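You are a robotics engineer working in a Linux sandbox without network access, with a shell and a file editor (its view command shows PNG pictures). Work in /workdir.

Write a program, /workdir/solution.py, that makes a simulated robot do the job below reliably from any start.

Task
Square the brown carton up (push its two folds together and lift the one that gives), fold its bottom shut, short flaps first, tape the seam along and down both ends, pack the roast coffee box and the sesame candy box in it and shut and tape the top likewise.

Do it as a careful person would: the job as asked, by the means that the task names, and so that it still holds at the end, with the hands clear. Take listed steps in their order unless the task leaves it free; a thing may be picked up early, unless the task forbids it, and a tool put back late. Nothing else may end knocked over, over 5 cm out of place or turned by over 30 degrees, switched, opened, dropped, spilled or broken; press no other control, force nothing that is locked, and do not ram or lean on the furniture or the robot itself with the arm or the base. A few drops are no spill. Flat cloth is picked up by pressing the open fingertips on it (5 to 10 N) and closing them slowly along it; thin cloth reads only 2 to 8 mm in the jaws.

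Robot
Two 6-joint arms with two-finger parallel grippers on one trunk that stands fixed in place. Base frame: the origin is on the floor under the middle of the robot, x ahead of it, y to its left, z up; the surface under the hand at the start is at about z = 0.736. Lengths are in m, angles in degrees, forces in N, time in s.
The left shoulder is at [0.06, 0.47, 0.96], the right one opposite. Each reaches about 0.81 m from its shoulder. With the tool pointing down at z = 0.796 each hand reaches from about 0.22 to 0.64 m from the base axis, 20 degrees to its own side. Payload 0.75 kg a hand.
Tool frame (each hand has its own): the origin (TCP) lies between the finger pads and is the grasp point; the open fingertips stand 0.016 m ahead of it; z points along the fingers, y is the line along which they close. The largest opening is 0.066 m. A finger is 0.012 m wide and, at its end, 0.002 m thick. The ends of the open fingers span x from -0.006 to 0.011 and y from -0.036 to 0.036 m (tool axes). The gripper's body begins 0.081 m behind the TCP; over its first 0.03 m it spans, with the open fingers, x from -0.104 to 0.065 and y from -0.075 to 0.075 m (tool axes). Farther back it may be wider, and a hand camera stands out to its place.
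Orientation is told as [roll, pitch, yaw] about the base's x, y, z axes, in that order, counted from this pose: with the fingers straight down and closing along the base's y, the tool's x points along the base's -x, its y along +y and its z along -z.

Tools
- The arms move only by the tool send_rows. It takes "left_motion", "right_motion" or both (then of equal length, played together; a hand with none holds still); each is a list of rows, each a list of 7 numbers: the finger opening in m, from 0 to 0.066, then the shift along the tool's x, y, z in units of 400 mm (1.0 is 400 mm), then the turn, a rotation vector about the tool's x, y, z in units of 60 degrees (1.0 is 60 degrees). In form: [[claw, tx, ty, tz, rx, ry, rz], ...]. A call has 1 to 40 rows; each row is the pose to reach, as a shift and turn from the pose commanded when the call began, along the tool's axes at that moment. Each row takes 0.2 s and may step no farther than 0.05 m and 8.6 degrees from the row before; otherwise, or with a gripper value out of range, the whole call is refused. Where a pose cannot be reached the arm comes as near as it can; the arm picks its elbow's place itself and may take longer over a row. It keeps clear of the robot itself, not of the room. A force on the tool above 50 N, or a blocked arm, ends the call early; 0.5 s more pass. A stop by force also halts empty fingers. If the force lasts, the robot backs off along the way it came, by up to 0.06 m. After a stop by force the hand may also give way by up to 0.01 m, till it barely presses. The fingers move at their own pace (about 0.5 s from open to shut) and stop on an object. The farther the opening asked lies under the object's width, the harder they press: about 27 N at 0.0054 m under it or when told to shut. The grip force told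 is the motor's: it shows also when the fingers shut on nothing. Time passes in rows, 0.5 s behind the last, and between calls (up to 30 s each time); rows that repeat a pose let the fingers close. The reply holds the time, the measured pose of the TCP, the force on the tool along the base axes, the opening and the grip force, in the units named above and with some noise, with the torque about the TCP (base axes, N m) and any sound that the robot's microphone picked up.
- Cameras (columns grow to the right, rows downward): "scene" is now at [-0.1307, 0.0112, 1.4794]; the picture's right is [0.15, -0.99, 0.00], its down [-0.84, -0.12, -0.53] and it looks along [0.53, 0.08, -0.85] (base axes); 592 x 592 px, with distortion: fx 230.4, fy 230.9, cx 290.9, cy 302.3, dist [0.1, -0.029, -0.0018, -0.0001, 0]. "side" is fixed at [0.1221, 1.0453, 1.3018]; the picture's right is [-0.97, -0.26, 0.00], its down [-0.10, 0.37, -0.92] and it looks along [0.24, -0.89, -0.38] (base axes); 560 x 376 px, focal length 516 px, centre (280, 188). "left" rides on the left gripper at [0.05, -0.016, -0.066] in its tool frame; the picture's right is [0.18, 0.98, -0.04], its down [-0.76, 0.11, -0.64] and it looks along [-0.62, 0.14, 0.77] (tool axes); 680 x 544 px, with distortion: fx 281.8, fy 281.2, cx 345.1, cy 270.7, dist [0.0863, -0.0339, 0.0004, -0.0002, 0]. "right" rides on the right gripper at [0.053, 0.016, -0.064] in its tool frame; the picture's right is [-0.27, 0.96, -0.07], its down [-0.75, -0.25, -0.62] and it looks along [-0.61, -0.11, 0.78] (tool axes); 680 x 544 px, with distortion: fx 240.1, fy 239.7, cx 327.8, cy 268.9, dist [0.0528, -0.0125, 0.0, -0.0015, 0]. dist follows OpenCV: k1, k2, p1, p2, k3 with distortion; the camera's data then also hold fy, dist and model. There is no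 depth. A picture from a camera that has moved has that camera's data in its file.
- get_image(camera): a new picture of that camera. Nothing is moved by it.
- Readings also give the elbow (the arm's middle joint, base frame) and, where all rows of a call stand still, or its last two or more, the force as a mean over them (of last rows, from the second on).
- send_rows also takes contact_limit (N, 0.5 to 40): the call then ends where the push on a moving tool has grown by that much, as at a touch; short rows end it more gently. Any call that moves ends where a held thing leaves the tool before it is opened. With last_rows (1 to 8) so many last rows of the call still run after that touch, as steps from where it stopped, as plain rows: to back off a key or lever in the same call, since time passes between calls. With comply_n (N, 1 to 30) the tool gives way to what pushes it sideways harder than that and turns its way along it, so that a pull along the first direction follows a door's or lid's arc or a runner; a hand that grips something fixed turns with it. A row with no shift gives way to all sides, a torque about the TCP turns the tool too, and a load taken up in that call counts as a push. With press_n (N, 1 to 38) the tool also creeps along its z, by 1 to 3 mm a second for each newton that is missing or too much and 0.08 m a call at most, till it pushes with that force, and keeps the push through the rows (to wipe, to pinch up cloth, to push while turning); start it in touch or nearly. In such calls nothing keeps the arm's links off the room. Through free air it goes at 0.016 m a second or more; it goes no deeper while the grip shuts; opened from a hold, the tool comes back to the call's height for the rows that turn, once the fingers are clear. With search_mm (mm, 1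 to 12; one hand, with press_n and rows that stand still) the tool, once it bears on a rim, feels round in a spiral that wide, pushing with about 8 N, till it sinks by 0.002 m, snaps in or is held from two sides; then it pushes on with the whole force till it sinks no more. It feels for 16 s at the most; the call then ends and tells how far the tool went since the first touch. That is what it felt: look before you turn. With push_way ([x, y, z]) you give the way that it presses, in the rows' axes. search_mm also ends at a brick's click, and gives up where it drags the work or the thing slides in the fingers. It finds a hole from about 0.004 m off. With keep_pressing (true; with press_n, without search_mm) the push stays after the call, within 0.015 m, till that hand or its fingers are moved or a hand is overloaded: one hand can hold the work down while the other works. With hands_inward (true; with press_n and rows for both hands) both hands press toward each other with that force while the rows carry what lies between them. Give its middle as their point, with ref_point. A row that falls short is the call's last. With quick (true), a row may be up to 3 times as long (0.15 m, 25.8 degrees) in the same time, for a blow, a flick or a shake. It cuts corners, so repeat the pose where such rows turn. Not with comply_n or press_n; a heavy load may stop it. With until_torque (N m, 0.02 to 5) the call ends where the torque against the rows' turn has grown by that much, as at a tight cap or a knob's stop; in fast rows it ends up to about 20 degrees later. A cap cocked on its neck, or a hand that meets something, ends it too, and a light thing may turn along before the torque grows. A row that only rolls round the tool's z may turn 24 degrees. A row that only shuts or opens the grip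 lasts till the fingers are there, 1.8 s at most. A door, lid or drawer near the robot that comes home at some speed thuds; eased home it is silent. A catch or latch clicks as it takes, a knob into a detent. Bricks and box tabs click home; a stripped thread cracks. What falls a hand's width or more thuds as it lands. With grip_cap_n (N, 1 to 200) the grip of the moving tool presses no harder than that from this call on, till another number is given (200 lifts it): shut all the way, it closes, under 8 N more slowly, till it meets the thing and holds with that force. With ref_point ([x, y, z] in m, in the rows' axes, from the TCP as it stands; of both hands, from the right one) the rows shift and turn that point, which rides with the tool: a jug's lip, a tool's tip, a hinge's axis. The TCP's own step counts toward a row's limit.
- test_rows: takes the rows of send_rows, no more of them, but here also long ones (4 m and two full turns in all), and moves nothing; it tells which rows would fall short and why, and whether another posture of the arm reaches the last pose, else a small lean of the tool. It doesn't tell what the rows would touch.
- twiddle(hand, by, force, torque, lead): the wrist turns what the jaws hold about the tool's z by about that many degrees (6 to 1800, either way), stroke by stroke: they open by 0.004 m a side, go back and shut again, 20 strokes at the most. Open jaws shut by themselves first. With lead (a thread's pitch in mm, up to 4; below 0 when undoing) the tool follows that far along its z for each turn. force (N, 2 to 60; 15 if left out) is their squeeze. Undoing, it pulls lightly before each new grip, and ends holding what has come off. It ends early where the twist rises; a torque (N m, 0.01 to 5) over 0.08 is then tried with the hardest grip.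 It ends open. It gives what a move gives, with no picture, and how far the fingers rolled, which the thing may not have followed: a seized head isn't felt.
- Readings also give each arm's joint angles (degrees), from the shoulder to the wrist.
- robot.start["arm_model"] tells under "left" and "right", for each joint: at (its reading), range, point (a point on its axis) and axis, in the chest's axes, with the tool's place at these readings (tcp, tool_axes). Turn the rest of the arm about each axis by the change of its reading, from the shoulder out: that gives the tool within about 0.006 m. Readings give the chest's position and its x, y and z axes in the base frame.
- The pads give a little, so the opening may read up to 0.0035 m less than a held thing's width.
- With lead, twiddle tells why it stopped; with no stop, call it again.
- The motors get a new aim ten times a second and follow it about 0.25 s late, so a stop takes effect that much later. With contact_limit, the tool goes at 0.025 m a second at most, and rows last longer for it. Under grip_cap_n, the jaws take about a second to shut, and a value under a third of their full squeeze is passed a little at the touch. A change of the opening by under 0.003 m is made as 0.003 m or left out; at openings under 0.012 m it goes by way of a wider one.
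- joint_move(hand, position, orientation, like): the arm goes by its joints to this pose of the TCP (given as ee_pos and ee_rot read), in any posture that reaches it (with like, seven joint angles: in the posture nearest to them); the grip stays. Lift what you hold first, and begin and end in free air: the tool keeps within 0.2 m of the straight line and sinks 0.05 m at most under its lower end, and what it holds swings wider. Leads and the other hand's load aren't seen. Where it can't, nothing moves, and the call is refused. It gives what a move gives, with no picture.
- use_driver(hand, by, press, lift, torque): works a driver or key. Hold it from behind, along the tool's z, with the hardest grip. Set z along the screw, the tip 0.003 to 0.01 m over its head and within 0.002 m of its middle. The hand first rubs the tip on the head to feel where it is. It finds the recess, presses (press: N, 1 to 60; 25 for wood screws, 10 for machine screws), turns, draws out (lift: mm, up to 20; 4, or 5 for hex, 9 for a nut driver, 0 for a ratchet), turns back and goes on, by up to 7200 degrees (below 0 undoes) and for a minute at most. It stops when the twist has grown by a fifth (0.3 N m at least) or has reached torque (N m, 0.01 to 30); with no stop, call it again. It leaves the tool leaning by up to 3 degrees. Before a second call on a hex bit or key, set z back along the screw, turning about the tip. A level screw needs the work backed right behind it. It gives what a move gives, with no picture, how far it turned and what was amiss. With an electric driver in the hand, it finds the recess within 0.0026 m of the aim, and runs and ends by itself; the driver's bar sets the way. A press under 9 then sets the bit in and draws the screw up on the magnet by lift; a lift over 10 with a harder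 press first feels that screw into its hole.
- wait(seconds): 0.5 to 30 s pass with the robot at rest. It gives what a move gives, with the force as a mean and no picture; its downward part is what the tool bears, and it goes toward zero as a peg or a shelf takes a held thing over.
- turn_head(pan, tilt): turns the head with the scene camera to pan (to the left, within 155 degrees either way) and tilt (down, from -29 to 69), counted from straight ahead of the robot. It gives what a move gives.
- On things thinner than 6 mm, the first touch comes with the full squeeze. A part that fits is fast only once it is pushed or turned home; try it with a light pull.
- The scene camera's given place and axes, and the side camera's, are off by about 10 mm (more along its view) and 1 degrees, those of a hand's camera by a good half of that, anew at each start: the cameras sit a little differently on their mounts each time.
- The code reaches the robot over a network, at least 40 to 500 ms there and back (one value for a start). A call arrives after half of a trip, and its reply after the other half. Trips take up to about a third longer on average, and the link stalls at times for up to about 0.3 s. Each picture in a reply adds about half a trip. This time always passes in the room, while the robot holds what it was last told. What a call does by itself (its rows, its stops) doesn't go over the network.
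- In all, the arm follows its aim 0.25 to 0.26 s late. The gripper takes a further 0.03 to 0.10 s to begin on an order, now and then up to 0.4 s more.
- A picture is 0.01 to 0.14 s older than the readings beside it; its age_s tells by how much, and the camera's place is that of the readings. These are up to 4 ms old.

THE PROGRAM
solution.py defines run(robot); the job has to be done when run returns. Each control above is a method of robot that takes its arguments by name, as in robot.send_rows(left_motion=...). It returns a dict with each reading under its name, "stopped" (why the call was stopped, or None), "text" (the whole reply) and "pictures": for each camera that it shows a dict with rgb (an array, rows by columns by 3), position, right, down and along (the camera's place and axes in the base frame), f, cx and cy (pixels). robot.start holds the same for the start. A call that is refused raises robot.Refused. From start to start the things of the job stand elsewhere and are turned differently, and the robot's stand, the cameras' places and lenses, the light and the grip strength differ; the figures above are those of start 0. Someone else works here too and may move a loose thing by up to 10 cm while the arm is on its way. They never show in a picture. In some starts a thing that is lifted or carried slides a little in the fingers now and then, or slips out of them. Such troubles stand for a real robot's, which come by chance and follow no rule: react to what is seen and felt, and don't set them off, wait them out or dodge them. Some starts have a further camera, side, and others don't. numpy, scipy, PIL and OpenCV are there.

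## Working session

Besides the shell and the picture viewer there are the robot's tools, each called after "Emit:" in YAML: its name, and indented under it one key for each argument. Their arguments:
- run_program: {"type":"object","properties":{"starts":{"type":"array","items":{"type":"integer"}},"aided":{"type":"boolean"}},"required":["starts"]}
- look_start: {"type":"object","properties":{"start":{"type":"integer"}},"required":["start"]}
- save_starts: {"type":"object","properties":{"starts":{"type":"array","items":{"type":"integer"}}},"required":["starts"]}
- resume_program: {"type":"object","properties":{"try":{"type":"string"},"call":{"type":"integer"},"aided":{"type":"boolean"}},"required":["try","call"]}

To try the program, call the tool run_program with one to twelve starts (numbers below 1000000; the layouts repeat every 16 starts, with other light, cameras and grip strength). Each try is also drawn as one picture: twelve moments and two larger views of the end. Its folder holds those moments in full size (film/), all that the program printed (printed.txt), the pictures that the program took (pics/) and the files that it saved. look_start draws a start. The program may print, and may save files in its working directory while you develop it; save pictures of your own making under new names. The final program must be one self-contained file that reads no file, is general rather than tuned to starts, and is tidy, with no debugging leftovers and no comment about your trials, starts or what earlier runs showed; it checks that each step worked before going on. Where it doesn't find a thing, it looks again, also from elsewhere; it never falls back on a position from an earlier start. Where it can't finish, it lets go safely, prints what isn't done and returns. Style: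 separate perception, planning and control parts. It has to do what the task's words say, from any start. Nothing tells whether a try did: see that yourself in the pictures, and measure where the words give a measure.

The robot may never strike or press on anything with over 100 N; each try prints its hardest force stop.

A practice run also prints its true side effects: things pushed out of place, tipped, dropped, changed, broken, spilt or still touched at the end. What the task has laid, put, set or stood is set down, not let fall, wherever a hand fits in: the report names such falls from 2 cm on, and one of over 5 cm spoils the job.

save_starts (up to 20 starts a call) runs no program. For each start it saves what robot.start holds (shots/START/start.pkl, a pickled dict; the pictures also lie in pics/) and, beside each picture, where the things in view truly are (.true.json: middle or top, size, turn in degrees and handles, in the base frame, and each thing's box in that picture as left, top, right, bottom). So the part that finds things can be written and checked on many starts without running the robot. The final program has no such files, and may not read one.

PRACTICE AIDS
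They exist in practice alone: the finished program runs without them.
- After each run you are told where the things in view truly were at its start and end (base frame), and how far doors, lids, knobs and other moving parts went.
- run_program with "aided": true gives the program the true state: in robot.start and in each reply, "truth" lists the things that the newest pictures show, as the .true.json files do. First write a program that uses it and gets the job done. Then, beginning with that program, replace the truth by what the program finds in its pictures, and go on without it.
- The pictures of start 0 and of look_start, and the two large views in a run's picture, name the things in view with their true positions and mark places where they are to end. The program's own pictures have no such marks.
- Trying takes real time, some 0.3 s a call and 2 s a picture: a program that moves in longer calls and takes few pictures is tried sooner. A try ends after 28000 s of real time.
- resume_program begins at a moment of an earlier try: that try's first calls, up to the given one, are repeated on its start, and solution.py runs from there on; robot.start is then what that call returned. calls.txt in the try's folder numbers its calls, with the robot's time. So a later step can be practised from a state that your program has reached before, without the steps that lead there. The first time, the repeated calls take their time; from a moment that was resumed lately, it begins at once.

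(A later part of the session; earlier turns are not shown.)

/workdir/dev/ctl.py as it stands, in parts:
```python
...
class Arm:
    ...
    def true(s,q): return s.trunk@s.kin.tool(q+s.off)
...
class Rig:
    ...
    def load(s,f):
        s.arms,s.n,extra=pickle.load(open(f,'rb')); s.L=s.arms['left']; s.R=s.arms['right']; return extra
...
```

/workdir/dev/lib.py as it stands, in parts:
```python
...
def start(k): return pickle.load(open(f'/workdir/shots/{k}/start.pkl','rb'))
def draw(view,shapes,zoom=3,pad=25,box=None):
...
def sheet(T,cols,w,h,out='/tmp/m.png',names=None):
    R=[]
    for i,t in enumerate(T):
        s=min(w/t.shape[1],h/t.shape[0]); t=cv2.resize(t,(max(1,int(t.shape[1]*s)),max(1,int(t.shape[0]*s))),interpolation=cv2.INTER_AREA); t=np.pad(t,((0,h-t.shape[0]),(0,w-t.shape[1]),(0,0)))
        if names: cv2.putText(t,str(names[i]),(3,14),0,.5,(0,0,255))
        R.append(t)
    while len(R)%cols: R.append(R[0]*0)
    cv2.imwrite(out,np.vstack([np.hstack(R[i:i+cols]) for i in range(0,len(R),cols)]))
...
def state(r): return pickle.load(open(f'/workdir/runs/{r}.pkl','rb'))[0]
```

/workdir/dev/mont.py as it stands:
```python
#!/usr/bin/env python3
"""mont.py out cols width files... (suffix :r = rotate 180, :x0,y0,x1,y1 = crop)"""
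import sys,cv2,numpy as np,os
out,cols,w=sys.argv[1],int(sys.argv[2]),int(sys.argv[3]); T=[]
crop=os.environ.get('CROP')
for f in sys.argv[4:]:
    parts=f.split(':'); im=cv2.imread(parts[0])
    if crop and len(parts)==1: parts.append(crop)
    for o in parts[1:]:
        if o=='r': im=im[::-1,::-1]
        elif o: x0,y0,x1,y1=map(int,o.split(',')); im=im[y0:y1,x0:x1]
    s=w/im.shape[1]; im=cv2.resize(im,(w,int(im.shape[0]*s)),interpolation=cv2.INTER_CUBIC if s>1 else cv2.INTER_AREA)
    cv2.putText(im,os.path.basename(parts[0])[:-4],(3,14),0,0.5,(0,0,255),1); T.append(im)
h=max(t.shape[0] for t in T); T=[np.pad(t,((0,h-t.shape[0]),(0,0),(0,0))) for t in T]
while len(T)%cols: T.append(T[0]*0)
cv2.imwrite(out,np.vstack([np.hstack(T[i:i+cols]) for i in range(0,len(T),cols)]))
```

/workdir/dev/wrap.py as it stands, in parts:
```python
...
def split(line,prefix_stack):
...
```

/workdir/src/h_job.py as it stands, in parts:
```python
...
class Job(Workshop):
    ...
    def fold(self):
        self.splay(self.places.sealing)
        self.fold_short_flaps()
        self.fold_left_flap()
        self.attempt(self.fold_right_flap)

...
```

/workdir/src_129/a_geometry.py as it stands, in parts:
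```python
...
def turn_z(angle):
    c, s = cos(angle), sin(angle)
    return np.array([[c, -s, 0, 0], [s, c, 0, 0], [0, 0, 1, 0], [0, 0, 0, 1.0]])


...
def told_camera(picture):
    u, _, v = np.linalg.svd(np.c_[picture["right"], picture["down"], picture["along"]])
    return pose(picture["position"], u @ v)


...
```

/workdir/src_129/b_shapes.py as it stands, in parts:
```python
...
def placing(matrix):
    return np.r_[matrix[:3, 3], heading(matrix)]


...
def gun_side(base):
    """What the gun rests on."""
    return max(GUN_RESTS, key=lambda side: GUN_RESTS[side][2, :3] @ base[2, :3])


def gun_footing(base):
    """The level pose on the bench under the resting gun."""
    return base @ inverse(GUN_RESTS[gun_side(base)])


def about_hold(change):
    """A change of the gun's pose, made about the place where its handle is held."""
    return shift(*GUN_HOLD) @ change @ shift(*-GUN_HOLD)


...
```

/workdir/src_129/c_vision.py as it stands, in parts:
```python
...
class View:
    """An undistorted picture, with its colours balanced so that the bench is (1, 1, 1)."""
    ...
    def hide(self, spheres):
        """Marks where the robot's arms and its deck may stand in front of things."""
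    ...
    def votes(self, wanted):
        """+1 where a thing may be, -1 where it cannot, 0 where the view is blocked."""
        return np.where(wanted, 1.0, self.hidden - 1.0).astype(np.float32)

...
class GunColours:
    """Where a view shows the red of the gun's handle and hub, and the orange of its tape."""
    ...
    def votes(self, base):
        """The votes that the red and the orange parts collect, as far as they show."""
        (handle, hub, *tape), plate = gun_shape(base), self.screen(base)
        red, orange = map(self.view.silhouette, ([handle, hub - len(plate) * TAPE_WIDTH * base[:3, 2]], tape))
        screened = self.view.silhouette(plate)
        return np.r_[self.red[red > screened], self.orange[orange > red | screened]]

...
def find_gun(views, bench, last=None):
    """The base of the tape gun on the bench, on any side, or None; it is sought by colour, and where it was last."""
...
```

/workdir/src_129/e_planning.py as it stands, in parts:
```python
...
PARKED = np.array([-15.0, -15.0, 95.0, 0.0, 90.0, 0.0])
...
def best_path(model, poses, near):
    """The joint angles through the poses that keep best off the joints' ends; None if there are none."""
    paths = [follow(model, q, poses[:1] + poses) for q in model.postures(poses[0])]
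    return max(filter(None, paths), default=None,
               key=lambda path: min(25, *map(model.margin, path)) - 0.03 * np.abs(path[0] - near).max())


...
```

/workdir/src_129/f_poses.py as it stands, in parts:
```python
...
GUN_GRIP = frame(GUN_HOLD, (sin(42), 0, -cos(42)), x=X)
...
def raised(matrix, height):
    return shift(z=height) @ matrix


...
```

View /workdir/runs/129_start271/film.png

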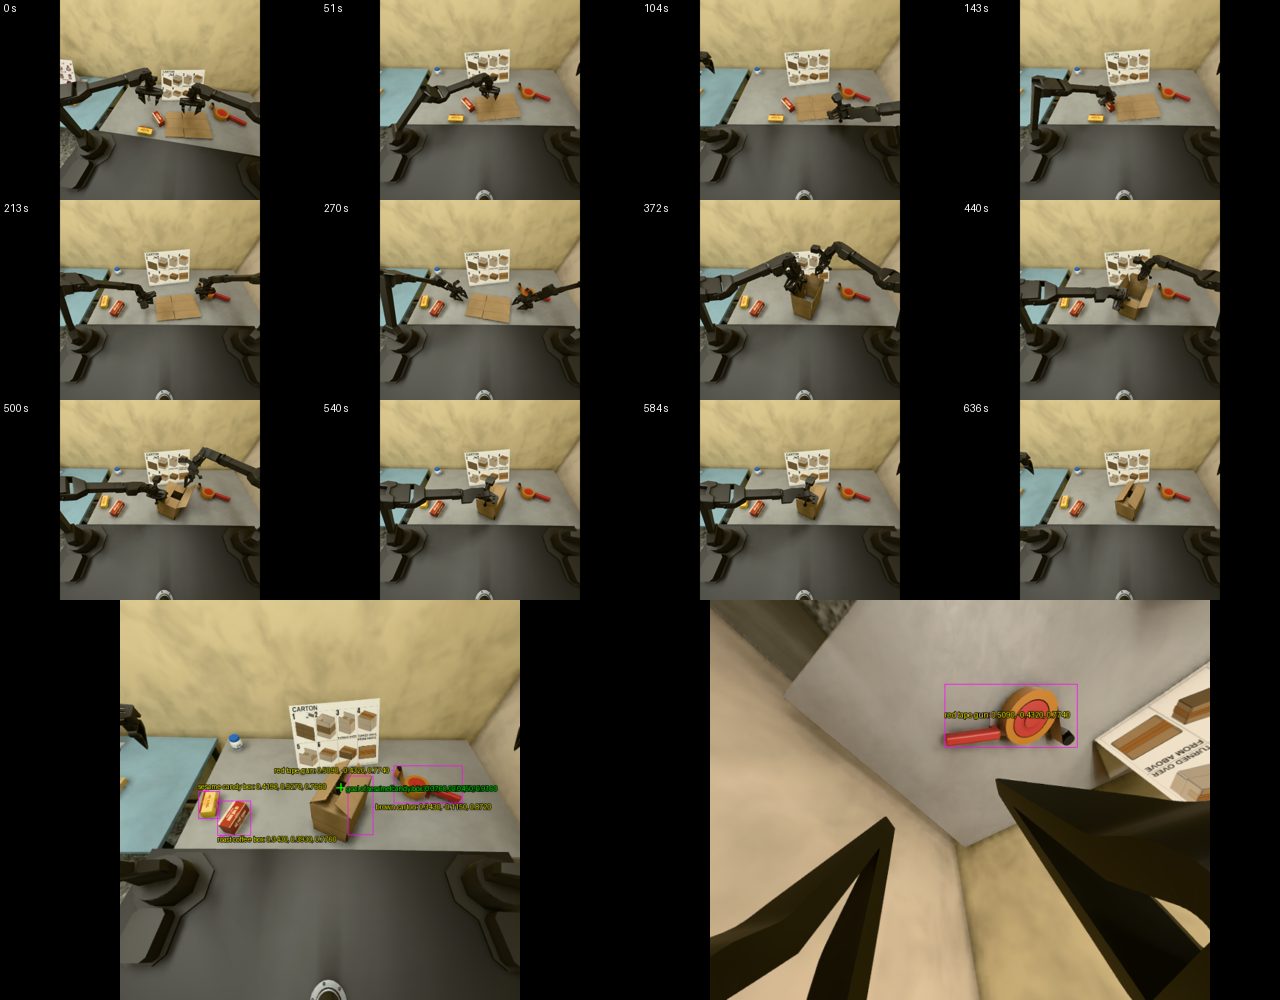

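```bash
cd /workdir/dev; cat lib.py | head -60; ls ../shots | wc -l; cat > gunplace.py <<'EOF'
"""which turn gun_places needs at the saved starts"""
from lib import *
import glob,collections
R=collections.defaultdict(list)
for d in sorted(glob.glob('/workdir/shots/*'),key=lambda d:int(d.split('/')[-1])):
    k=int(d.split('/')[-1]); s=pickle.load(open(d+'/start.pkl','rb'))
    T={}
    for f in glob.glob(d+'/pics/*.true.json'):
        j=json.load(open(f)); T.update({t['name']:t for t in (j if isinstance(j,list) else j['things'])})
    t=T.get('red tape gun')
    if not t: continue
    R[k%16].append((*np.round(t['centre'][:2],3),t['yaw']))
for k,v in sorted(R.items()):
    v=np.array(v); print(k,len(v),v.min(0).round(2),v.max(0).round(2))
EOF
python3 gunplace.py
```

```text
"""loads src/* into one namespace, with true file names in tracebacks"""
import glob as _g,pickle,json,sys,time
for _f in sorted(_g.glob('/workdir/src/[a-z]_*.py')): exec(compile(open(_f).read(),_f,'exec'))
np.set_printoptions(precision=3,suppress=True,linewidth=200)
def truth(k):
    return {t['name']:t for j in(k%16,k%16+16) for f in sorted(_g.glob(f'/workdir/shots/{j}/pics/*.true.json')) for t in json.load(open(f))['things']}
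def start(k): return pickle.load(open(f'/workdir/shots/{k}/start.pkl','rb'))
def draw(view,shapes,zoom=3,pad=25,box=None):
    im=cv2.resize((view.rgb[...,::-1]*170).clip(0,255).astype(np.uint8),None,fx=zoom,fy=zoom,interpolation=cv2.INTER_CUBIC); A=[]
    for solids in shapes:
        m,n=view.outline(solids); P=view.project(marked_points(solids,m)); A.append(P); e=view.edges(solids,2.5)
        for p in P: cv2.circle(im,tuple(((p+.5)*zoom).astype(int).tolist()),1,(255,0,0),-1)
        for p in e.pixels: cv2.circle(im,tuple(((p+.5)*zoom).astype(int).tolist()),1,(0,255,0),-1)
    A=np.vstack(A+[np.zeros((0,2))])
    if box is None and not len(A): return im
    x0,y0,x1,y1=(np.array(box if box is not None else np.r_[A.min(0)-pad,A.max(0)+pad]).clip(0)*zoom).astype(int); return im[y0:y1,x0:x1]
def sheet(T,cols,w,h,out='/tmp/m.png',names=None):
    R=[]
    for i,t in enumerate(T):
        s=min(w/t.shape[1],h/t.shape[0]); t=cv2.resize(t,(max(1,int(t.shape[1]*s)),max(1,int(t.shape[0]*s))),interpolation=cv2.INTER_AREA); t=np.pad(t,((0,h-t.shape[0]),(0,w-t.shape[1]),(0,0)))
        if names: cv2.putText(t,str(names[i]),(3,14),0,.5,(0,0,255))
        R.append(t)
    while len(R)%cols: R.append(R[0]*0)
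    cv2.imwrite(out,np.vstack([np.hstack(R[i:i+cols]) for i in range(0,len(R),cols)]))
_fit=fit; LAST=[]
def fit(*a,**k):
    r=_fit(*a,**k); LAST.append(r); return r
def old(run,name):
    p=pickle.load(open(f'/workdir/runs/{run:03d}_start1/shot_{name}.pkl','rb')); v=View(p,told_camera(p)); v.hide(np.zeros((0,4))); v.truth={t['name']:t for t in p['truth']}; return v

def dev_steps(J): return [(n,(lambda s=s:J.attempt(*s))) for n,s in zip('cal places room1 room lay recal open stand square fold tape turn splay coffee candy fold2 tape2 park'.split(),J.steps().values())]
def recs(r):
    f=open(f'/workdir/runs/{r}/rec.pkl','rb')
    while True:
        try: yield pickle.load(f)
        except EOFError: return
def state(r): return pickle.load(open(f'/workdir/runs/{r}.pkl','rb'))[0]
72
0 3 [  0.42  -0.53 -29.  ] [  0.42  -0.53 -29.  ]
1 3 [ 0.49 -0.41 14.  ] [ 0.49 -0.41 14.  ]
2 2 [ 0.51 -0.48 14.  ] [ 0.51 -0.48 14.  ]
4 4 [  0.46  -0.45 -39.  ] [  0.46  -0.45 -39.  ]
5 5 [ 0.41 -0.43 -5.  ] [ 0.41 -0.43 -5.  ]
6 4 [ 0.52 -0.53 -2.  ] [ 0.52 -0.53 -2.  ]
7 5 [  0.48  -0.6  -38.  ] [  0.48  -0.6  -38.  ]
8 5 [ 0.36 -0.55  5.  ] [ 0.36 -0.55  5.  ]
9 2 [ 0.46 -0.52 56.  ] [ 0.46 -0.52 56.  ]
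11 5 [  0.51  -0.51 -25.  ] [  0.51  -0.51 -25.  ]
12 1 [  0.46  -0.61 -33.  ] [  0.46  -0.61 -33.  ]
13 2 [ 0.44 -0.44 41.  ] [ 0.44 -0.44 41.  ]
14 3 [ 0.43 -0.59 -2.  ] [ 0.43 -0.59 -2.  ]
15 3 [ 0.51 -0.43 60.  ] [ 0.51 -0.43 60.  ]
```

```bash
cd /workdir/dev; cat > gunplace.py <<'EOF'
"""which turn gun_places needs in the states of aided runs"""
from harness import *
import glob
S={}
for f in sorted(glob.glob('/workdir/runs/*/fold.pkl')):
    if int(f[14:17])>=88: S.setdefault(int(re.search(r'start(\d+)',f)[1])%16,[]).append(f[14:-4])
for k,rs in sorted(S.items()):
  for r in rs[-(3 if k in(9,15) else 1):]:
    J=state(r); m=J.right.model; out=[]
    for turn in (24,16,10,5,0,-5,-10,-16,-24,-32,-40,-50):
        place=J.gun@about_hold(turn_z(turn))
        path=best_path(m,[raised(place@GUN_GRIP,.1),place@GUN_GRIP],PARKED)
        out.append(round(min(map(m.margin,path))) if path else -9)
    print(k,r,placing(J.gun).round(2),out)
EOF
python3 gunplace.py; grep -n "def best_path" -A22 ../src/*.py; grep -n "def margin" -A5 ../src/*.py
```

```text
0 123_start80/fold [  0.41  -0.53   0.74 -29.22] [4, -9, 10, 19, 24, 25, 27, 29, 32, 36, 40, 40]
1 102_start81/fold [ 0.49 -0.4   0.74 14.23] [43, 40, 34, 23, 13, 2, -9, 12, 29, 40, 42, 41]
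2 110_start82/fold [ 0.52 -0.47  0.73 14.08] [36, 38, 38, 39, 37, 26, 15, 1, 7, 25, 39, 38]
3 128_start259/fold [  0.56  -0.41   0.73 -25.4 ] [20, 37, 37, 36, 35, 34, 34, 32, 31, 29, 27, 24]
4 102_start84/fold [  0.45  -0.45   0.74 -39.  ] [32, 34, 36, 38, 40, 42, 41, 40, 39, 37, 35, 33]
5 102_start85/fold [ 0.41 -0.43  0.75 -5.13] [21, 7, -9, 3, 13, 22, 23, 25, 28, 31, 35, 39]
6 123_start86/fold [ 0.53 -0.53  0.73 -1.04] [37, 37, 38, 33, 22, 11, -9, 5, 23, 38, 37, 36]
7 115_start231/fold [  0.48  -0.59   0.74 -37.89] [-9, 8, 21, 32, 40, 42, 42, 41, 40, 39, 37, 35]
8 123_start88/fold [ 0.36 -0.55  0.73  4.53] [28, 25, 22, 20, 18, 17, 16, 10, -9, 6, 15, 18]
9 094_start73/fold [ 0.48 -0.51  0.74 56.79] [27, 29, 30, 32, 33, 34, 35, 36, 38, 39, 40, 38]
9 110_start89/fold [ 0.47 -0.51  0.73 56.95] [27, 29, 30, 31, 33, 34, 35, 36, 37, 39, 40, 37]
9 115_start233/fold [ 0.47 -0.51  0.73 56.89] [27, 29, 30, 31, 33, 34, 35, 36, 37, 39, 40, 38]
10 125_start250/fold [  0.5   -0.45   0.74 -26.09] [4, 21, 34, 40, 42, 42, 42, 41, 39, 38, 36, 34]
11 110_start91/fold [  0.51  -0.51   0.73 -25.05] [7, -9, 13, 23, 33, 40, 39, 39, 37, 36, 35, 33]
12 125_start252/fold [  0.47  -0.6    0.74 -31.74] [22, 5, -9, 8, 19, 30, 39, 41, 42, 41, 40, 38]
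13 110_start93/fold [ 0.46 -0.43  0.75 43.45] [38, 40, 41, 42, 43, 43, 41, 39, 37, 21, 4, 8]
14 123_start94/fold [ 0.44 -0.58  0.74 -1.33] [41, 38, 36, 34, 31, 21, 12, -9, 5, 20, 33, 36]
15 094_start63/fold [ 0.5  -0.43  0.74 60.44] [27, 29, 31, 32, 33, 34, 36, 37, 38, 39, 40, 26]
15 102_start79/fold [ 0.51 -0.43  0.74 60.21] [27, 29, 31, 32, 33, 34, 36, 37, 38, 39, 40, 26]
../src/e_planning.py:42:def best_path(model, poses, near):
../src/e_planning.py-43-    """The joint angles through the poses that keep best off the joints' ends; None if there are none."""
../src/e_planning.py-44-    paths = [follow(model, q, poses[:1] + poses) for q in model.postures(poses[0])]
../src/e_planning.py-45-    return max(filter(None, paths), default=None,
../src/e_planning.py-46-               key=lambda path: min(25, *map(model.margin, path)) - 0.03 * np.abs(path[0] - near).max())
../src/e_planning.py-47-
../src/e_planning.py-48-
../src/e_planning.py-49-def cuboid_distances(points, cuboids):
../src/e_planning.py-50-    """Each point's signed distance from the nearest of some cuboids."""
../src/e_planning.py-51-    vertices = np.array(cuboids)
../src/e_planning.py-52-    edges = vertices[:, [4, 2, 1]] - vertices[:, :1]
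../src/e_planning.py-53-    beyond = np.abs(np.einsum("pcj,cij->pci", points[:, None] - vertices.mean(axis=1), unit(edges))) - norm(edges) / 2
../src/e_planning.py-54-    return (norm(beyond.clip(min=0)) + beyond.max(axis=2).clip(max=0)).min(axis=1)
../src/e_planning.py-55-
../src/e_planning.py-56-
../src/e_planning.py-57-def sphere_distances(points, spheres):
../src/e_planning.py-58-    return (norm(points[:, None] - spheres[:, :3]) - spheres[:, 3]).min(axis=1)
../src/e_planning.py-59-
../src/e_planning.py-60-
../src/e_planning.py-61-def elbow_room(model, q):
../src/e_planning.py-62-    """How far the hand keeps from its own upper arm and from the column that the arm stands on."""
../src/e_planning.py-63-    spheres = arm_spheres(model.links(q), OPEN)
../src/e_planning.py-64-    hand, column = spheres[:HAND_SPHERES], [(*model.shoulder - depth * Z, 0.075) for depth in (0, 0.06, 0.12)]
../src/a_geometry.py:183:    def margin(self, q):
../src/a_geometry.py-184-        """How far the joints are from the ends of their ranges."""
../src/a_geometry.py-185-        return min((q - self.limits[:, 0]).min(), (self.limits[:, 1] - q).min())
../src/a_geometry.py-186-
../src/a_geometry.py-187-    def postures(self, tool):
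../src/a_geometry.py-188-        """Both sets of joint angles for a tool pose, whatever their ranges; none if it is too far."""
```

```bash
cd /workdir; grep -n "^def \|^class " src/c_vision.py; sed -n '/^def gun_/,$p' src/c_vision.py | head -150; tail -40 runs/129_start271/calls.txt | cut -c1-150; cat dev/guntrue.py
```

```text
7:def sample(image, pixels, outside=0.0):
11:class View:
144:def marked_points(solids, marks):
151:class Edges:
162:class Fit:
172:def soften(misfit, scale):
177:def settle(views, shape, guess, steps, wanted=lambda view: view.warm):
187:def climb(score, guess, steps):
201:def fit(views, shape, guess, spread, reach=6.0, settled=False):
222:class Plan:
256:def framed_rectangle(length, width, rim):
264:def card_pixels(view):
268:def slot_darkness(view, base):
278:def find_flat_carton(views, bench, height_spread=0.0, last=None):
292:def fit_carton(views, guess, spread, bench):
314:def find_carton(views, guesses, spread, bench=None):
320:class GunColours:
356:def fit_gun(colours, rest, start):
366:def find_gun(views, bench, last=None):
383:def find_held_gun(views, guess):
398:def taped_share(view, rim, points):
407:def box_colour(view, name):
413:def fit_box(views, colour, guess, doubt):
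426:def find_box(views, room, name, last=None):
449:def find_packed(view, carton, name):
463:def disc(radius):
468:def distance_from(mask):
474:def survey_bench(view, bench, things):
293 538.3 s get_image
294 539.8 s wait
295 540.1 s get_image
296 546.9 s send_rows
297 548.2 s wait
298 548.6 s get_image
299 549.1 s get_image
300 554.2 s send_rows
301 556.2 s send_rows
302 560.5 s send_rows
303 561.9 s wait
304 562.2 s get_image
305 569.2 s send_rows
306 570.4 s wait
307 570.8 s get_image
308 571.2 s get_image
309 576.4 s send_rows
310 578.4 s send_rows
311 582.9 s send_rows
312 584.2 s wait
313 584.5 s get_image
314 591.4 s send_rows
315 592.7 s wait
316 593.0 s get_image
317 593.5 s get_image
318 598.3 s send_rows
319 600.3 s send_rows
320 604.5 s send_rows
321 605.9 s wait
322 606.2 s get_image
323 612.9 s send_rows
324 614.2 s wait
325 614.6 s get_image
326 615.2 s get_image
327 621.9 s send_rows
328 624.0 s send_rows
329 625.0 s send_rows
330 627.1 s send_rows
331 631.9 s send_rows
332 636.3 s send_rows
"""find_gun against the truth on the saved views of runs >= N"""
from gunsides import *
import collections
F2=lib.fit_gun; SH=[]
def f3(c,r,s):
    o=F2(c,r,s); v=[e.votes(o[1]) for e in c]; SH.append((o[0],[round(float((x>0).mean()),2) if len(x) else 0 for x in v],round(float((np.concatenate(v)>0).mean()),2),round(LAST[-1].support,2))); return o
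lib.fit_gun=f3
T=[];N=[];C=collections.Counter(); low=[]
for r in sorted(glob.glob('/workdir/runs/*')):
    if not int(sys.argv[1])<=int(r.split('/')[-1][:3])<=int(sys.argv[2]): continue
    last=None; prev=None
    for f in sorted(glob.glob(r+'/v[0-9]*_gun.pkl'),key=lambda f:int(re.search(r'v(\d+)_',f)[1])):
        if 'held' in f: continue
        try: d=pickle.load(open(f,'rb'))
        except Exception: continue
        t=d['truth'].get('red tape gun')
        if not t or d['A'] is None: last=d['result']; continue
        h,c=apply(d['A'],t['handles'][0]),apply(d['A'],t['centre']); key=(len(d['views']),*mm(h)//3)
        if key==prev: continue
        prev=key; R.clear(); SH.clear(); V=[fat(v).without(d['things']) for v in d['views']]; g=find_gun(V,d['bench'],last if len(V)>1 else None); last=d['result']
        e=9 if g is None else max(norm(apply(g,(-.094,-.017,.029))-h),norm(apply(g,(0,0,.029))-c)); C[e<.015]+=1; b=max(SH,key=lambda s:s[0])
        if e>=.015:
            print(f[14:],mm(c),t['tilt'],g is not None and gun_side(g),mm(e),b[1:],R); T.append(draw(V[0],[gun_shape(g)] if g is not None else [],3)); N.append(f[18:-8])
        else: low.append((b[2],b[1],b[3],f[14:-8]))
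print(C); [print(x) for x in sorted(low)[:12]]
if T: sheet(T[:15],5,300,240,names=N)
```

```bash
cd /workdir; sed -n 1,143p src/c_vision.py; sed -n 160,255p src/c_vision.py; sed -n 318,406p src/c_vision.py; ls runs/129_start271/pics | grep png | tail -16 | tr '\n' ' '
```

```text
# ----------------------------------------------------------------------------
# Perception: pictures, and fitting shapes to the warm-coloured things in them
# ----------------------------------------------------------------------------

def sample(image, pixels, outside=0.0):
    return map_coordinates(image, [pixels[..., 1], pixels[..., 0]], order=1, cval=outside, output=np.float32)


class View:
    """An undistorted picture, with its colours balanced so that the bench is (1, 1, 1)."""

    def __init__(self, picture, camera, white=None):
        self.camera = camera
        self.focal = np.array([picture["f"], picture.get("fy", picture["f"])])
        self.centre = np.array([picture["cx"], picture["cy"]])
        lens = np.eye(3)
        lens[:2] = np.c_[np.diag(self.focal), self.centre]
        raw = cv2.undistort(np.asarray(picture["rgb"], np.float32), lens,
                            np.array(picture.get("dist", np.zeros(5)), float))
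        self.white = self.bench_colour(raw, white)
        self.rgb = raw / self.white.astype(np.float32)
        self.tint = self.rgb[..., 0] - self.rgb[..., 2]
        red, green, blue = cv2.split(cv2.GaussianBlur(self.rgb, (0, 0), 0.8) + 0.02)
        self.warmth = np.log(red / blue)
        self.hue = (red - green) / np.maximum(red - blue, 0.02)
        self.warm = (red - blue > 0.19) & (self.warmth > 0.22)
        self.hidden = ((red < 0.38) & ~self.warm).astype(np.uint8)
        self.parts = slice(None)

    def bench_colour(self, raw, white):
        """The bench is the least warm of the large bright areas; a known cast helps to pick it out."""
        x, y = np.mgrid[0.3:0.7:0.01, -0.55:0.4:0.01]
        pixels = self.project(np.c_[x.ravel(), y.ravel(), np.full(x.size, BENCH_HEIGHT)])
        colours = np.stack([sample(raw[..., c], pixels) for c in range(3)], axis=1)
        colours = colours[colours.min(axis=1) > 30]
        if white is not None:
            colours = colours[np.ptp(np.log(colours / white), axis=1) < 0.12]
        if len(colours) < 20:
            return np.full(3, 170.0) if white is None else white
        colours = colours[colours.sum(axis=1) > 0.65 * np.percentile(colours.sum(axis=1), 85)]
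        warmth = colours[:, 0] / colours[:, 2]
        return np.median(colours[warmth <= 1.12 * np.percentile(warmth, 15)], axis=0)

    def project(self, points, camera=None):
        local = apply(inverse(self.camera if camera is None else camera), points)
        return local[..., :2] / np.maximum(local[..., 2:], 0.01) * self.focal + self.centre

    def hull(self, solid):
        return cv2.convexHull(np.round(self.project(solid).clip(-3000, 3000) * 8).astype(np.int32))

    def silhouette(self, solids, grow=0):
        mask = np.zeros(self.tint.shape, np.uint8)
        for solid in solids:
            if apply(inverse(self.camera), solid)[:, 2].min() > 0.01:
                cv2.fillConvexPoly(mask, self.hull(solid), 1, shift=3)
        return cv2.dilate(mask, np.ones((2 * grow + 1,) * 2, np.uint8)) if grow else mask

    def hide(self, spheres):
        """Marks where the robot's arms and its deck may stand in front of things."""
        behind_deck = self.camera[0, 3] < DECK_EDGE
        mask = self.silhouette([cuboid((0.1, -0.6, DECK_TOP), (DECK_EDGE + 0.03, 0.6, DECK_TOP))] * int(behind_deck))
        local = apply(inverse(self.camera), spheres[:, :3])
        for centre, point, radius in zip(self.project(spheres[:, :3]), local, spheres[:, 3]):
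            if point[2] > 0.15:
                cv2.circle(mask, (int(centre[0]), int(centre[1])), int(radius * self.focal[0] / point[2] + 1), 1, -1)
        self.hidden |= mask & ~self.warm

    def without(self, solids):
        """This view with other things taken for mere obstacles to it."""
        other, mask = copy(self), self.silhouette(solids, 1)
        other.hidden, other.warm = self.hidden | mask, self.warm & (mask == 0)
        return other

    def reds(self, parts):
        """This view with nothing but red taken for warm, so that it shows only these parts of a shape."""
        other, redness = copy(self), self.rgb[..., 0] - 1.7 * self.rgb[..., 1]
        other.tint, other.warm = 1.5 * redness.clip(min=-0.04), redness > 0.1
        other.hidden, other.parts = self.hidden & (self.rgb[..., 0] < 0.01), parts
        return other

    def creams(self):
        """This view with cream, which may be so bright that it looks white, taken for warm; from close by, fully so."""
        close = self.camera[2, 3] - BENCH_HEIGHT < 0.6
        other, green = copy(self), cv2.GaussianBlur(self.rgb[..., 1], (0, 0), 0.8)
        glare = np.maximum(1.5 * (green - 1.17), 10 * (green - 1.02).clip(0, 0.15) * self.warmth.clip(0, 0.1))
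        other.tint = 2 * (self.warmth + glare).clip(-0.05, 0.22) if close else self.tint + glare
        other.warm = (self.warmth + glare > 0.16) & (other.tint > 0.19) & (self.hidden == 0)
        return other

    def votes(self, wanted):
        """+1 where a thing may be, -1 where it cannot, 0 where the view is blocked."""
        return np.where(wanted, 1.0, self.hidden - 1.0).astype(np.float32)

    def cover(self, votes, solids):
        """The votes that a shape collects."""
        mask = self.silhouette(solids[self.parts])
        x, y, w, h = cv2.boundingRect(mask)
        return float((votes[y:y + h, x:x + w] * mask[y:y + h, x:x + w]).sum())

    def outline(self, solids):
        """Points on the silhouette, as (vertex, vertex, share between them), and their outward normals."""
        first, second, share, normals, count = [], [], [], [], 0
        corners = [self.project(solid) for solid in solids]
        spacing = np.clip(np.ptp(np.vstack(corners), axis=0).max() / 45, 2, 8)
        for pixels in corners:
            ring = cv2.convexHull(pixels.astype(np.float32), returnPoints=False)[:, 0]
            for i, j in zip(ring, np.roll(ring, -1)):
                edge = pixels[j] - pixels[i]
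                n = int(min(norm(edge), 1500) / spacing + 0.4)
                first += [count + i] * n
                second += [count + j] * n
                share += [(k + 0.5) / n for k in range(n)]
                normals += [unit((edge[1], -edge[0]))] * n
            count += len(pixels)
        marks, normals = np.c_[first, second, share], np.reshape(normals, (-1, 2))
        outside = self.project(marked_points(solids, marks)) + 2.5 * normals
        free = sample(self.silhouette(solids), outside, outside=1.0) < 0.1
        return marks[free], normals[free]

    def edges(self, solids, reach):
        """Looks across the silhouette for the step from warm to grey; also tells how much of it is in view."""
        marks, normals = self.outline(solids[self.parts])
        pixels = self.project(marked_points(solids, marks))
        steps = np.arange(-reach - 3, reach + 3.1, 0.5)
        line = pixels[:, None] + steps[:, None] * normals[:, None]
        sideways = (normals[:, ::-1] * (1, -1))[:, None]
        profile = sum(sample(self.tint, line + side * sideways) for side in (-1, 0, 1)) / 3
        fall = -gaussian_filter1d(profile, 1.6, axis=1, order=1, mode="nearest")
        possible = (np.roll(profile, -5, axis=1) < 0.15 + 0.3 * profile) & (np.abs(steps) <= reach)
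        best = np.argmax(fall * possible * np.exp(-0.7 * (steps / reach) ** 2), axis=1)
        rows = np.arange(len(best))
        before, peak, after = (fall[rows, np.clip(best + k, 0, len(steps) - 1)] for k in (-1, 0, 1))
        offset = steps[best] + 0.25 * ((after - before) / np.maximum(2 * peak - before - after, 1e-6)).clip(-2, 2)
        found = pixels + offset[:, None] * normals
        in_view = sample(self.hidden, pixels + 2.5 * normals, outside=1.0) < 0.3
        good = possible[rows, best] & (peak > 0.014) & (np.abs(offset) < reach)
        for out in (2.0, 3.5):
            good &= sample(self.hidden, found + out * normals, outside=1.0) < 0.3
        return Edges(marks[good], normals[good], found[good], int((in_view | good).sum()))



@dataclass
class Fit:
    values: np.ndarray
    support: float
    points: int

    @property
    def good(self):
        return self.support > 0.5 and self.points >= 12


def soften(misfit, scale):
    """Residuals whose squares grow only slowly for outliers."""
    return np.sign(misfit) * np.sqrt(np.log1p((misfit / scale) ** 2))


def settle(views, shape, guess, steps, wanted=lambda view: view.warm):
    """Coarse search for the values with which a shape covers most of the wanted colour."""
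    def score(values):
        solids = shape(values)
        return sum(view.cover(its_votes, solids) for view, its_votes in zip(views, votes))

    votes = [view.votes(wanted(view)) for view in views]
    return climb(score, guess, steps)


def climb(score, guess, steps):
    values, steps = np.array(guess, float), np.array(steps, float)
    best, random = score(values), np.random.default_rng(0)
    for scale in (1, 0.5, 0.25, 0.12):
        moves = np.r_[np.diag(steps)[steps > 0], 0.7 * steps * random.normal(size=(4, len(steps)))] * scale
        for _ in range(4):
            before = best
            for move in np.r_[moves, -moves]:
                best, values = max((best, values), (score(values + move), values + move), key=lambda pair: pair[0])
            if best == before:
                break
    return values


def fit(views, shape, guess, spread, reach=6.0, settled=False):
    """Fits a shape's silhouette to the edges in the first view, then in all; values with no spread stay fixed."""
    guess, spread = np.array(guess, float), np.array(spread, float)
    basis = np.diag(spread)[spread > 0]
    state = np.zeros(len(basis))
    rounds = [[reach], [0.7 * reach], [3.0], [2.0]]
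    if len(views) > 1:
        rounds = [[reach] + [30.0] * (len(views) - 1)] if settled else rounds
        rounds += [[2.0] + [span] * (len(views) - 1) for span in (22.0, 12.0, 7.0, 4.0, 3.0)]
    for spans in rounds:
        edges = [view.edges(shape(guess + state @ basis), span) for view, span in zip(views, spans)]

        def misfits(state):
            solids = shape(guess + state @ basis)
            return np.concatenate([edge.misfit(view, solids) / span for view, edge, span in zip(views, edges, spans)])

        state = least_squares(lambda s: np.r_[soften(misfits(s), 1 / 3), s], state, max_nfev=12).x
    near = int((np.abs(misfits(state)) < 0.65).sum())
    return Fit(guess + state @ basis, near / max(sum(edge.in_view for edge in edges), 1), near)


class Plan:
    """A view of the bench from straight above."""

    CELL = 0.005
    GRID = np.mgrid[0.1:0.9:CELL, -0.85:0.7:CELL]
    NEAR = GRID[0] < 0.74

    def __init__(self, view, height):
        self.pixels = view.project(np.dstack([*self.GRID, np.full(self.GRID[0].shape, height)]))

    def of(self, image):
        return sample(image.astype(np.float32), self.pixels)

    @classmethod
    def at(cls, image, points):
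        cells = (np.asarray(points)[..., :2] - cls.GRID[:, 0, 0]) / cls.CELL
        return sample(image, np.atleast_2d(cells[..., ::-1]))

    def match(self, layers, headings, within=NEAR):
        """The (x, y, heading) at which templates, given as functions of local x and y, score best."""
        dx, dy = np.mgrid[-50:51, -50:51] * self.CELL
        images = [(self.of(image), template) for image, template in layers]
        best = (-np.inf, None)
        for angle in headings:
            x, y = dx * cos(angle) + dy * sin(angle), dy * cos(angle) - dx * sin(angle)
            score = sum(cv2.filter2D(image, -1, template(x, y).astype(np.float32), borderType=cv2.BORDER_CONSTANT)
                        for image, template in images)
            score = np.where(within, score, -np.inf)
            cell = np.unravel_index(np.argmax(score), score.shape)
            if score[cell] > best[0]:
                best = (score[cell], (self.GRID[0][cell], self.GRID[1][cell], angle))
        return best[1]




class GunColours:
    """Where a view shows the red of the gun's handle and hub, and the orange of its tape."""

    def __init__(self, view):
        red = view.warm & (view.warmth > 0.6) & (view.hue > 0.7)
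        pale = view.warm & ~red & (view.warmth < 1.0)
        self.view, self.red, self.orange = view, view.votes(red), view.votes(view.warm & ~red) * ~pale

    def screen(self, base):
        """The gun's plate, if it is on the camera's side of the coloured parts."""
        return [apply(base, GUN_PLATE)] * int((inverse(base) @ self.view.camera)[2, 3] < 0)

    def votes(self, base):
        """The votes that the red and the orange parts collect, as far as they show."""
        (handle, hub, *tape), plate = gun_shape(base), self.screen(base)
        red, orange = map(self.view.silhouette, ([handle, hub - len(plate) * TAPE_WIDTH * base[:3, 2]], tape))
        screened = self.view.silhouette(plate)
        return np.r_[self.red[red > screened], self.orange[orange > red | screened]]

    def footings(self, bench):
        """Where the gun may rest, roughly: where a red bar ends in a coloured disc, or any way round that disc."""
        def roll(x, y):
            return np.hypot(x - ROLL[0], y - ROLL[1]) < ROLL_RADIUS

        def reds(x, y):
            return roll(x, y) + 5 * framed_rectangle(0.12, 0.026, 0)(x + 0.094, y + 0.0175)

        plan, layers = Plan(self.view, bench + 0.04), [(self.red > 0, reds), (self.orange > 0, roll)]
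        x, y, angle = plan.match(layers, range(-180, 180, 8), (Plan.GRID[0] > 0.22) & (Plan.GRID[1] < 0.3))
        bars = [placed((x, y, bench, angle)) @ end for end in (np.eye(4), placed((-0.188, -0.035, 0, 180)))]
        by_bar = [bar @ turn_z(turn) @ shift(along, across) for bar, turn, along, across
                  in product(bars, (0, -20, 20), (0, -0.03, 0.03), (0, -0.02, -0.04, 0.02))]
        x, y, _ = plan.match(layers[1:], [0], np.hypot(Plan.GRID[0] - x, Plan.GRID[1] - y) < 0.25) + ROLL
        return by_bar + [placed((x, y, bench, turn)) @ shift(-0.025) for turn in range(0, 360, 12)]


def fit_gun(colours, rest, start):
    """How well the views bear out a gun that rests in this way near a footing's (x, y, z, heading), and its base."""
    views = [each.view.without(each.screen(placed(start) @ rest)) for each in colours]
    result = fit(views, lambda values: gun_shape(placed(values) @ rest), start, (0.02, 0.02, 0, 5), 4)
    base = placed(result.values) @ rest
    votes = np.concatenate([each.votes(base) for each in colours])
    plausible = result.good and result.support * (votes > 0).sum() > 0.22 * len(votes)
    return plausible * (votes.sum() - 0.3 * np.abs(votes).sum()), base


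def find_gun(views, bench, last=None):
    """The base of the tape gun on the bench, on any side, or None; it is sought by colour, and where it was last."""
    def likeness(values):
        return colours[0].votes(placed(values) @ rest).clip(min=-0.5).sum()

    colours, fits = [GunColours(view) for view in views], []
    guesses = [placing(footing) for footing in colours[0].footings(bench)]
    for rest in GUN_RESTS.values():
        starts = (climb(likeness, guess, (0.015, 0.015, 0, 8)) for guess in sorted(guesses, key=likeness)[-3:])
        fits.append(fit_gun(colours, rest, max(starts, key=likeness)))
    if last is not None:
        x, y, _, angle = placing(gun_footing(last))
        fits.append(fit_gun(colours, GUN_RESTS[gun_side(last)], (x, y, bench, angle)))
    merit, base = max(fits, key=lambda pair: pair[0])
    return base if merit > 0 else None


def find_held_gun(views, guess):
    """The base of the gun in the hand, where it may have slid and swung between the fingers, or None."""
    def base(change):
        return guess @ about_hold(twist(change))

    def shape(change):
        return gun_shape(base(change))

    reds = [view.reds(GUN_RED_PARTS) for view in views]
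    starts = np.zeros(6), settle(reds, shape, np.zeros(6), (0.008, 0, 0.004, 0, 6, 0))
    best = max((fit(views[:1] + reds[1:], shape, start, (0.005, 0.001, 0.002, 0.7, 5, 0.7), 4) for start in starts),
               key=lambda result: result.support)
    return base(best.values) if best.support > 0.4 else None


def taped_share(view, rim, points):
    """Of the points on the carton's middle plane that show, the share that is warmer than the card beside them."""
    rows = [view.project(apply(rim @ shift(y=across), points)) for across in (-0.006, 0.006, -0.052, 0.052)]
    warmth, shown = (np.array([sample(image, row) for row in rows])
                     for image in (view.warmth, view.warm.astype(np.uint8)))
    middle, card = warmth[:2][shown[:2] > 0.9], warmth[2:][shown[2:] > 0.9]
    return np.mean(middle > np.median(card) + 0.22) if len(middle) and len(card) else 0.0


280_scene.png 281_left.png 300_scene.png 323_scene.png 325_scene.png 328_scene.png 329_right.png 334_scene.png 337_scene.png 338_right.png 343_scene.png 346_scene.png 347_right.png 352_scene.png 355_scene.png 356_right.png 
```

```bash
cd /workdir; python3 dev/mont.py /tmp/m.png 2 600 runs/129_start271/pics/355_scene.png runs/129_start271/pics/356_right.png
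```

```text
(no output)
```

View /tmp/m.png

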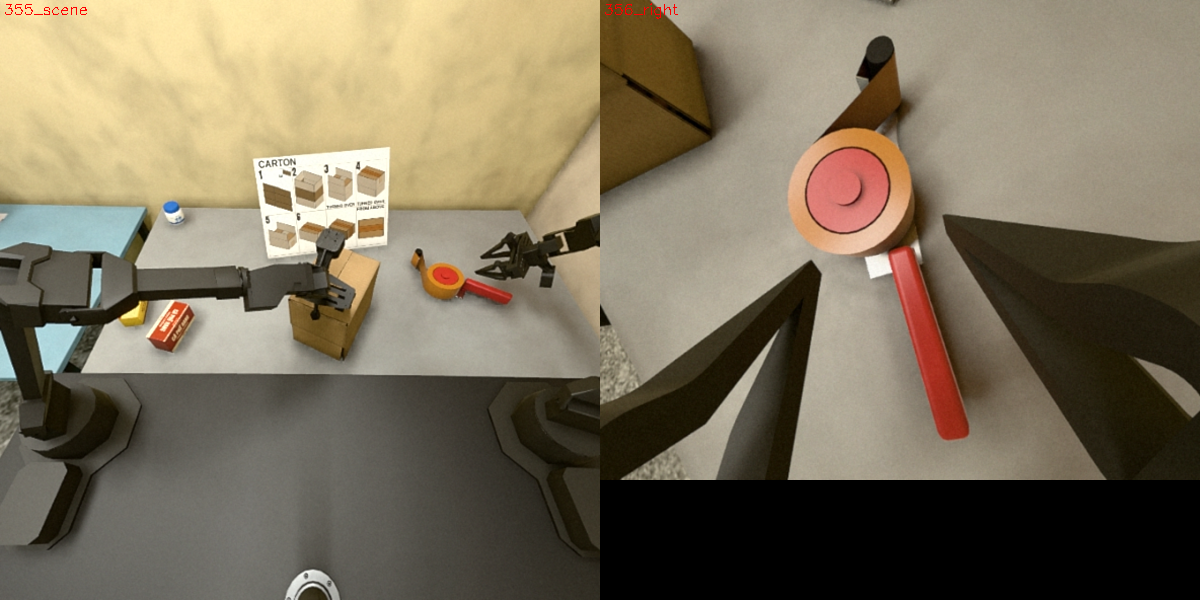

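```bash
cd /workdir/dev; cat > unaid.py <<'EOF'
"""views from the pictures of an unaided run, with the cameras as told"""
from harness import *
def pic(run,name):
    f=f'/workdir/runs/{run}/pics/{name}'; p=json.load(open(f+'.json')); p['rgb']=cv2.imread(f+'.png')[...,::-1]; return p
def view(run,name,white=None):
    p=pic(run,name); v=View(p,told_camera(p),white); v.hide(np.zeros((0,4))); return v
def names(run,cam): return sorted((f.split('/')[-1][:-4] for f in __import__('glob').glob(f'/workdir/runs/{run}/pics/*_{cam}.png')),key=lambda n:int(n.split('_')[0]))
def white(run,cam): return np.median([view(run,n).white for n in names(run,cam)[1:10]],axis=0)
EOF
cat > /tmp/t.py <<'EOF'
import sys; sys.path.insert(0,'/workdir/dev')
from unaid import *
r='129_start271'; V=[view(r,'355_scene',white(r,'scene')),view(r,'356_right',white(r,'right'))]
print([v.white for v in V])
F=lib.fit_gun
def f(c,rest,s):
    o=F(c,rest,s); v=[e.votes(o[1]) for e in c]; print(gun_side(o[1]),placing(gun_footing(o[1])).round(3),round(o[0]),[(int((x>0).sum()),int((x<0).sum()),len(x)) for x in v],round(LAST[-1].support,2)); return o
lib.fit_gun=f
for vs in (V[:1],V,V[1:]):
    g=find_gun(vs,.745); print('->',g is not None and gun_side(g))
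v=V[1]; c=GunColours(v)
im=np.dstack([(c.orange<0)&(c.red<0),c.orange>0,c.red>0]).astype(np.uint8)*255
sheet([draw(v,[],1),im],2,600,480)
for p in((270,180),(235,200),(290,275),(370,400),(310,120)): print(p,v.rgb[p[1],p[0]],v.warmth[p[1],p[0]],v.hue[p[1],p[0]])
EOF
python3 /tmp/t.py
```

```text
[array([174.812, 170.436, 156.657], dtype=float32), array([168.089, 159.909, 141.891], dtype=float32)]
plate [ 0.493 -0.435  0.745 60.017] 967 [(1630, 134, 2039)] 0.95
belly [ 0.523 -0.421  0.745 67.233] 0 [(557, 794, 1424)] 0.36
hub [ 0.491 -0.436  0.745 78.215] 0 [(806, 269, 1201)] 0.49
back [ 0.478 -0.42   0.745 81.981] -328 [(948, 763, 1916)] 0.55
nose [  0.458  -0.354   0.745 -24.766] 0 [(483, 320, 859)] 0.35
-> plate
plate [ 0.493 -0.435  0.745 60.103] 0 [(1630, 136, 2044), (7098, 17975, 29784)] 0.44
belly [ 0.527 -0.421  0.745 65.615] 0 [(528, 839, 1437), (6105, 13845, 26647)] 0.23
hub [ 0.495 -0.434  0.745 76.717] 0 [(819, 276, 1207), (5476, 5144, 13461)] 0.41
back [ 0.478 -0.419  0.745 82.023] 0 [(956, 751, 1922), (13150, 22985, 46349)] 0.28
nose [  0.46   -0.35    0.745 -26.601] 0 [(432, 322, 807), (1570, 16996, 25116)] 0.15
-> False
plate [ 0.5   -0.443  0.745 60.626] 0 [(11569, 11900, 29878)] 0.45
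belly [ 0.515 -0.448  0.745 56.88 ] 0 [(9658, 9796, 27924)] 0.12
hub [   0.416   -0.588    0.745 -119.991] 1273 [(5958, 2229, 8916)] 0.7
back [  0.436  -0.138   0.745 -57.937] 0 [(7795, 929, 12559)] 0.0
nose [  0.476  -0.177   0.745 109.326] 0 [(7583, 1265, 12753)] 0.0
-> hub
(270, 180) [1.301 0.686 0.717] 0.58822197 1.0497665
(235, 200) [1.362 1.113 0.99 ] 0.30793154 0.6658139
(290, 275) [1.399 1.239 1.184] 0.16125411 0.794268
(370, 400) [1.01  0.301 0.226] 1.4195496 0.90971524
(310, 120) [0.474 0.297 0.07 ] 1.6832771 0.44197726
```

View /tmp/m.png

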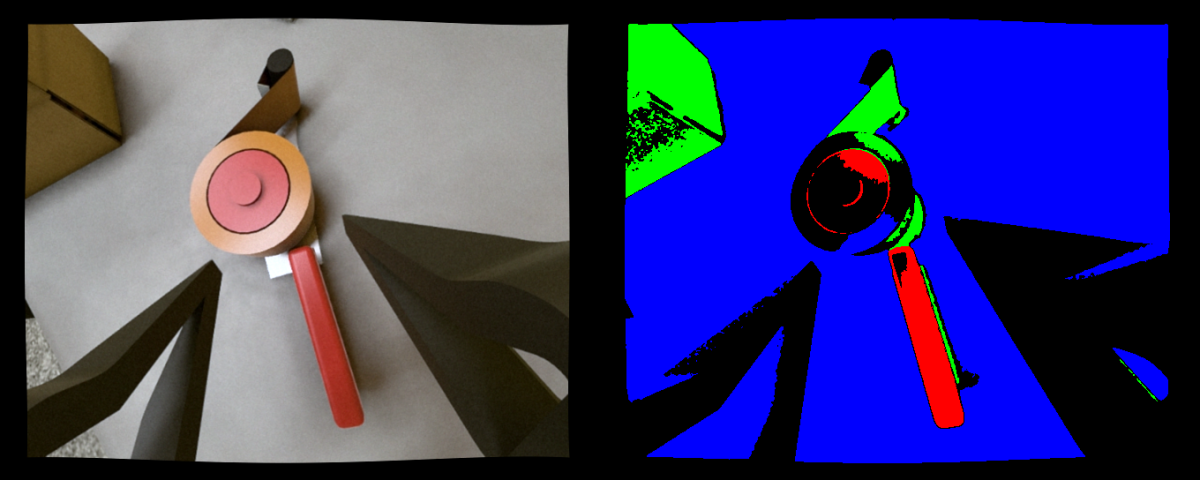

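```bash
cd /workdir; for s in 263 264 268; do ls runs/129_start$s/pics | grep png | sort -n | sed 's/.png//;s/_scene/s/;s/_right/R/;s/_left/L/' | tr '\n' ' '; echo; echo; done
```

```text
000L 000R 000s 000_side 008s 012L 015L 019L 023L 026L 030L 034L 038L 043R 047R 051R 054R 058R 062R 065R 069R 073s 075s 077s 082s 086s 087L 109s 114s 115R 138s 139L 159s 163s 178s 182s 197s 201s 219s 227s 230L 233L 236L 240L 243L 246L 249L 253L 258R 262R 265R 268R 271R 275R 278R 281R 284s 286s 288s 292s 294s 298s 299L 300R 314s 325s 331s 335s 336L 337R 348s 352s 353L 354R 365s 368s 369R 404s 405L 423s 446s 448s 451s 452R 459s 462s 463R 511s 513s 515s 518R 520s 521R 524s 529s 533s 542s 546s 547L 548R 559s 561s 565s 568s 569L 581s 594s 597L 599s 602s 603L 615s 628s 631L 635s 636L 637R 645s 648s 649R 683s 684L 702s 724s 726s 729s 730R 737s 740s 741R 790s 794s 796s 798s 806s 811s 814s 815R 822s 825s 826R 880s 883s 884R 896s 898s 900s 903R 905s 906R 909R 911s 912R 915R 917s 918R 926s 931s 934s 935R 942s 945s 946R 992s 996s 998s 1000s 1003R 1005s 1006R 1009R 1011s 1012R 1015R 1017s 1018R 1026s 1031s 1034s 1035R 1042s 1045s 1046R 1101s 1103s 1105s 1108R 1110s 1111R 1116s 1119s 1120R 1132s 

000L 000R 000s 000_side 008s 012L 016L 019L 023L 027L 031L 034L 038L 043R 047R 050R 054R 057R 061R 064R 068R 072s 074s 076s 080s 083s 084L 105s 108s 109L 129s 134s 152s 160s 163L 166L 170L 173L 176L 179L 183L 186L 191R 194R 198R 201R 204R 207R 211R 214R 218s 220s 222s 226s 228s 232s 233L 234R 250s 261s 267s 271s 272L 273R 284s 288s 289L 290R 302s 305s 306R 341s 342L 360s 383s 385s 388s 389R 401s 402R 409s 412s 413R 459s 461s 463s 466R 468s 469R 472s 477s 481s 490s 494s 495L 496R 507s 509s 512s 513L 525s 538s 541L 543s 546s 547L 559s 572s 575L 579s 580L 581R 589s 592s 593R 627s 628L 646s 668s 670s 673s 674R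 681s 684s 685R 731s 733s 735s 743s 748s 751s 752R 759s 762s 763R 809s 811s 813s 816R 818s 819R 824s 827s 828R 840s 

000L 000R 000s 000_side 008s 012L 015L 019L 023L 027L 030L 034L 038L 043R 047R 051R 055R 059R 063R 067R 070R 074s 076s 078s 082s 086s 087L 108s 111s 112L 132s 136s 154s 159s 177s 181s 199s 209s 212L 215L 218L 222L 225L 228L 232L 235L 239R 243R 246R 249R 252R 256R 259R 262R 265s 267s 269s 273s 277s 294s 296s 300s 301L 302R 316s 326s 332s 336s 337L 338R 349s 353s 354L 355R 366s 369s 370R 405s 406L 424s 446s 448s 451s 452R 459s 462s 463R 504s 506s 508s 511R 513s 514R 517s 522s 526s 535s 539s 540L 541R 552s 554s 558s 561s 562L 572s 575s 576L 586s 589s 590L 602s 615s 618L 620s 623s 624L 634s 637s 638L 650s 663s 666L 670s 671L 672R 680s 683s 684R 718s 719L 737s 759s 761s 764s 765R 772s 775s 776R 818s 820s 822s 825R 827s 828R 833s 
```

```bash
cd /workdir/dev; cat > crop.py <<'EOF'
"""crop.py run cols names...: head pictures cut round the carton, hand pictures whole"""
from unaid import *
T=[];N=[]
for a in sys.argv[2:]:
    if 'start' in a: r=a; continue
    n=a[:-1]+dict(s='_scene',R='_right',L='_left',w='_scene')[a[-1]]; c=pic(r,n); im=c['rgb'][...,::-1]
    if a[-1] in 'sw':
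        d=np.array([.385,-.065,.80])-c['position']; u,v=(int(c[k]+c['f']*(d@c[x])/(d@c['along'])) for k,x in(('cx','right'),('cy','down')))
        im=im[v-60:v+50,u-60:u+80] if a[-1]=='s' else im[max(0,v-110):v+70,u-60:u+200]
        im=cv2.resize(im,None,fx=3,fy=3,interpolation=cv2.INTER_CUBIC)
    T.append(np.ascontiguousarray(im)); N.append(r[-3:]+' '+a)
c=int(sys.argv[1]); sheet(T,c,1280//c,1000//c,names=N)
EOF
python3 crop.py 4 129_start263 740s 741R 798s 900s 903R 909R 1003R 1108R 129_start264 684s 685R 735s 813s
```

```text
(no output)
```

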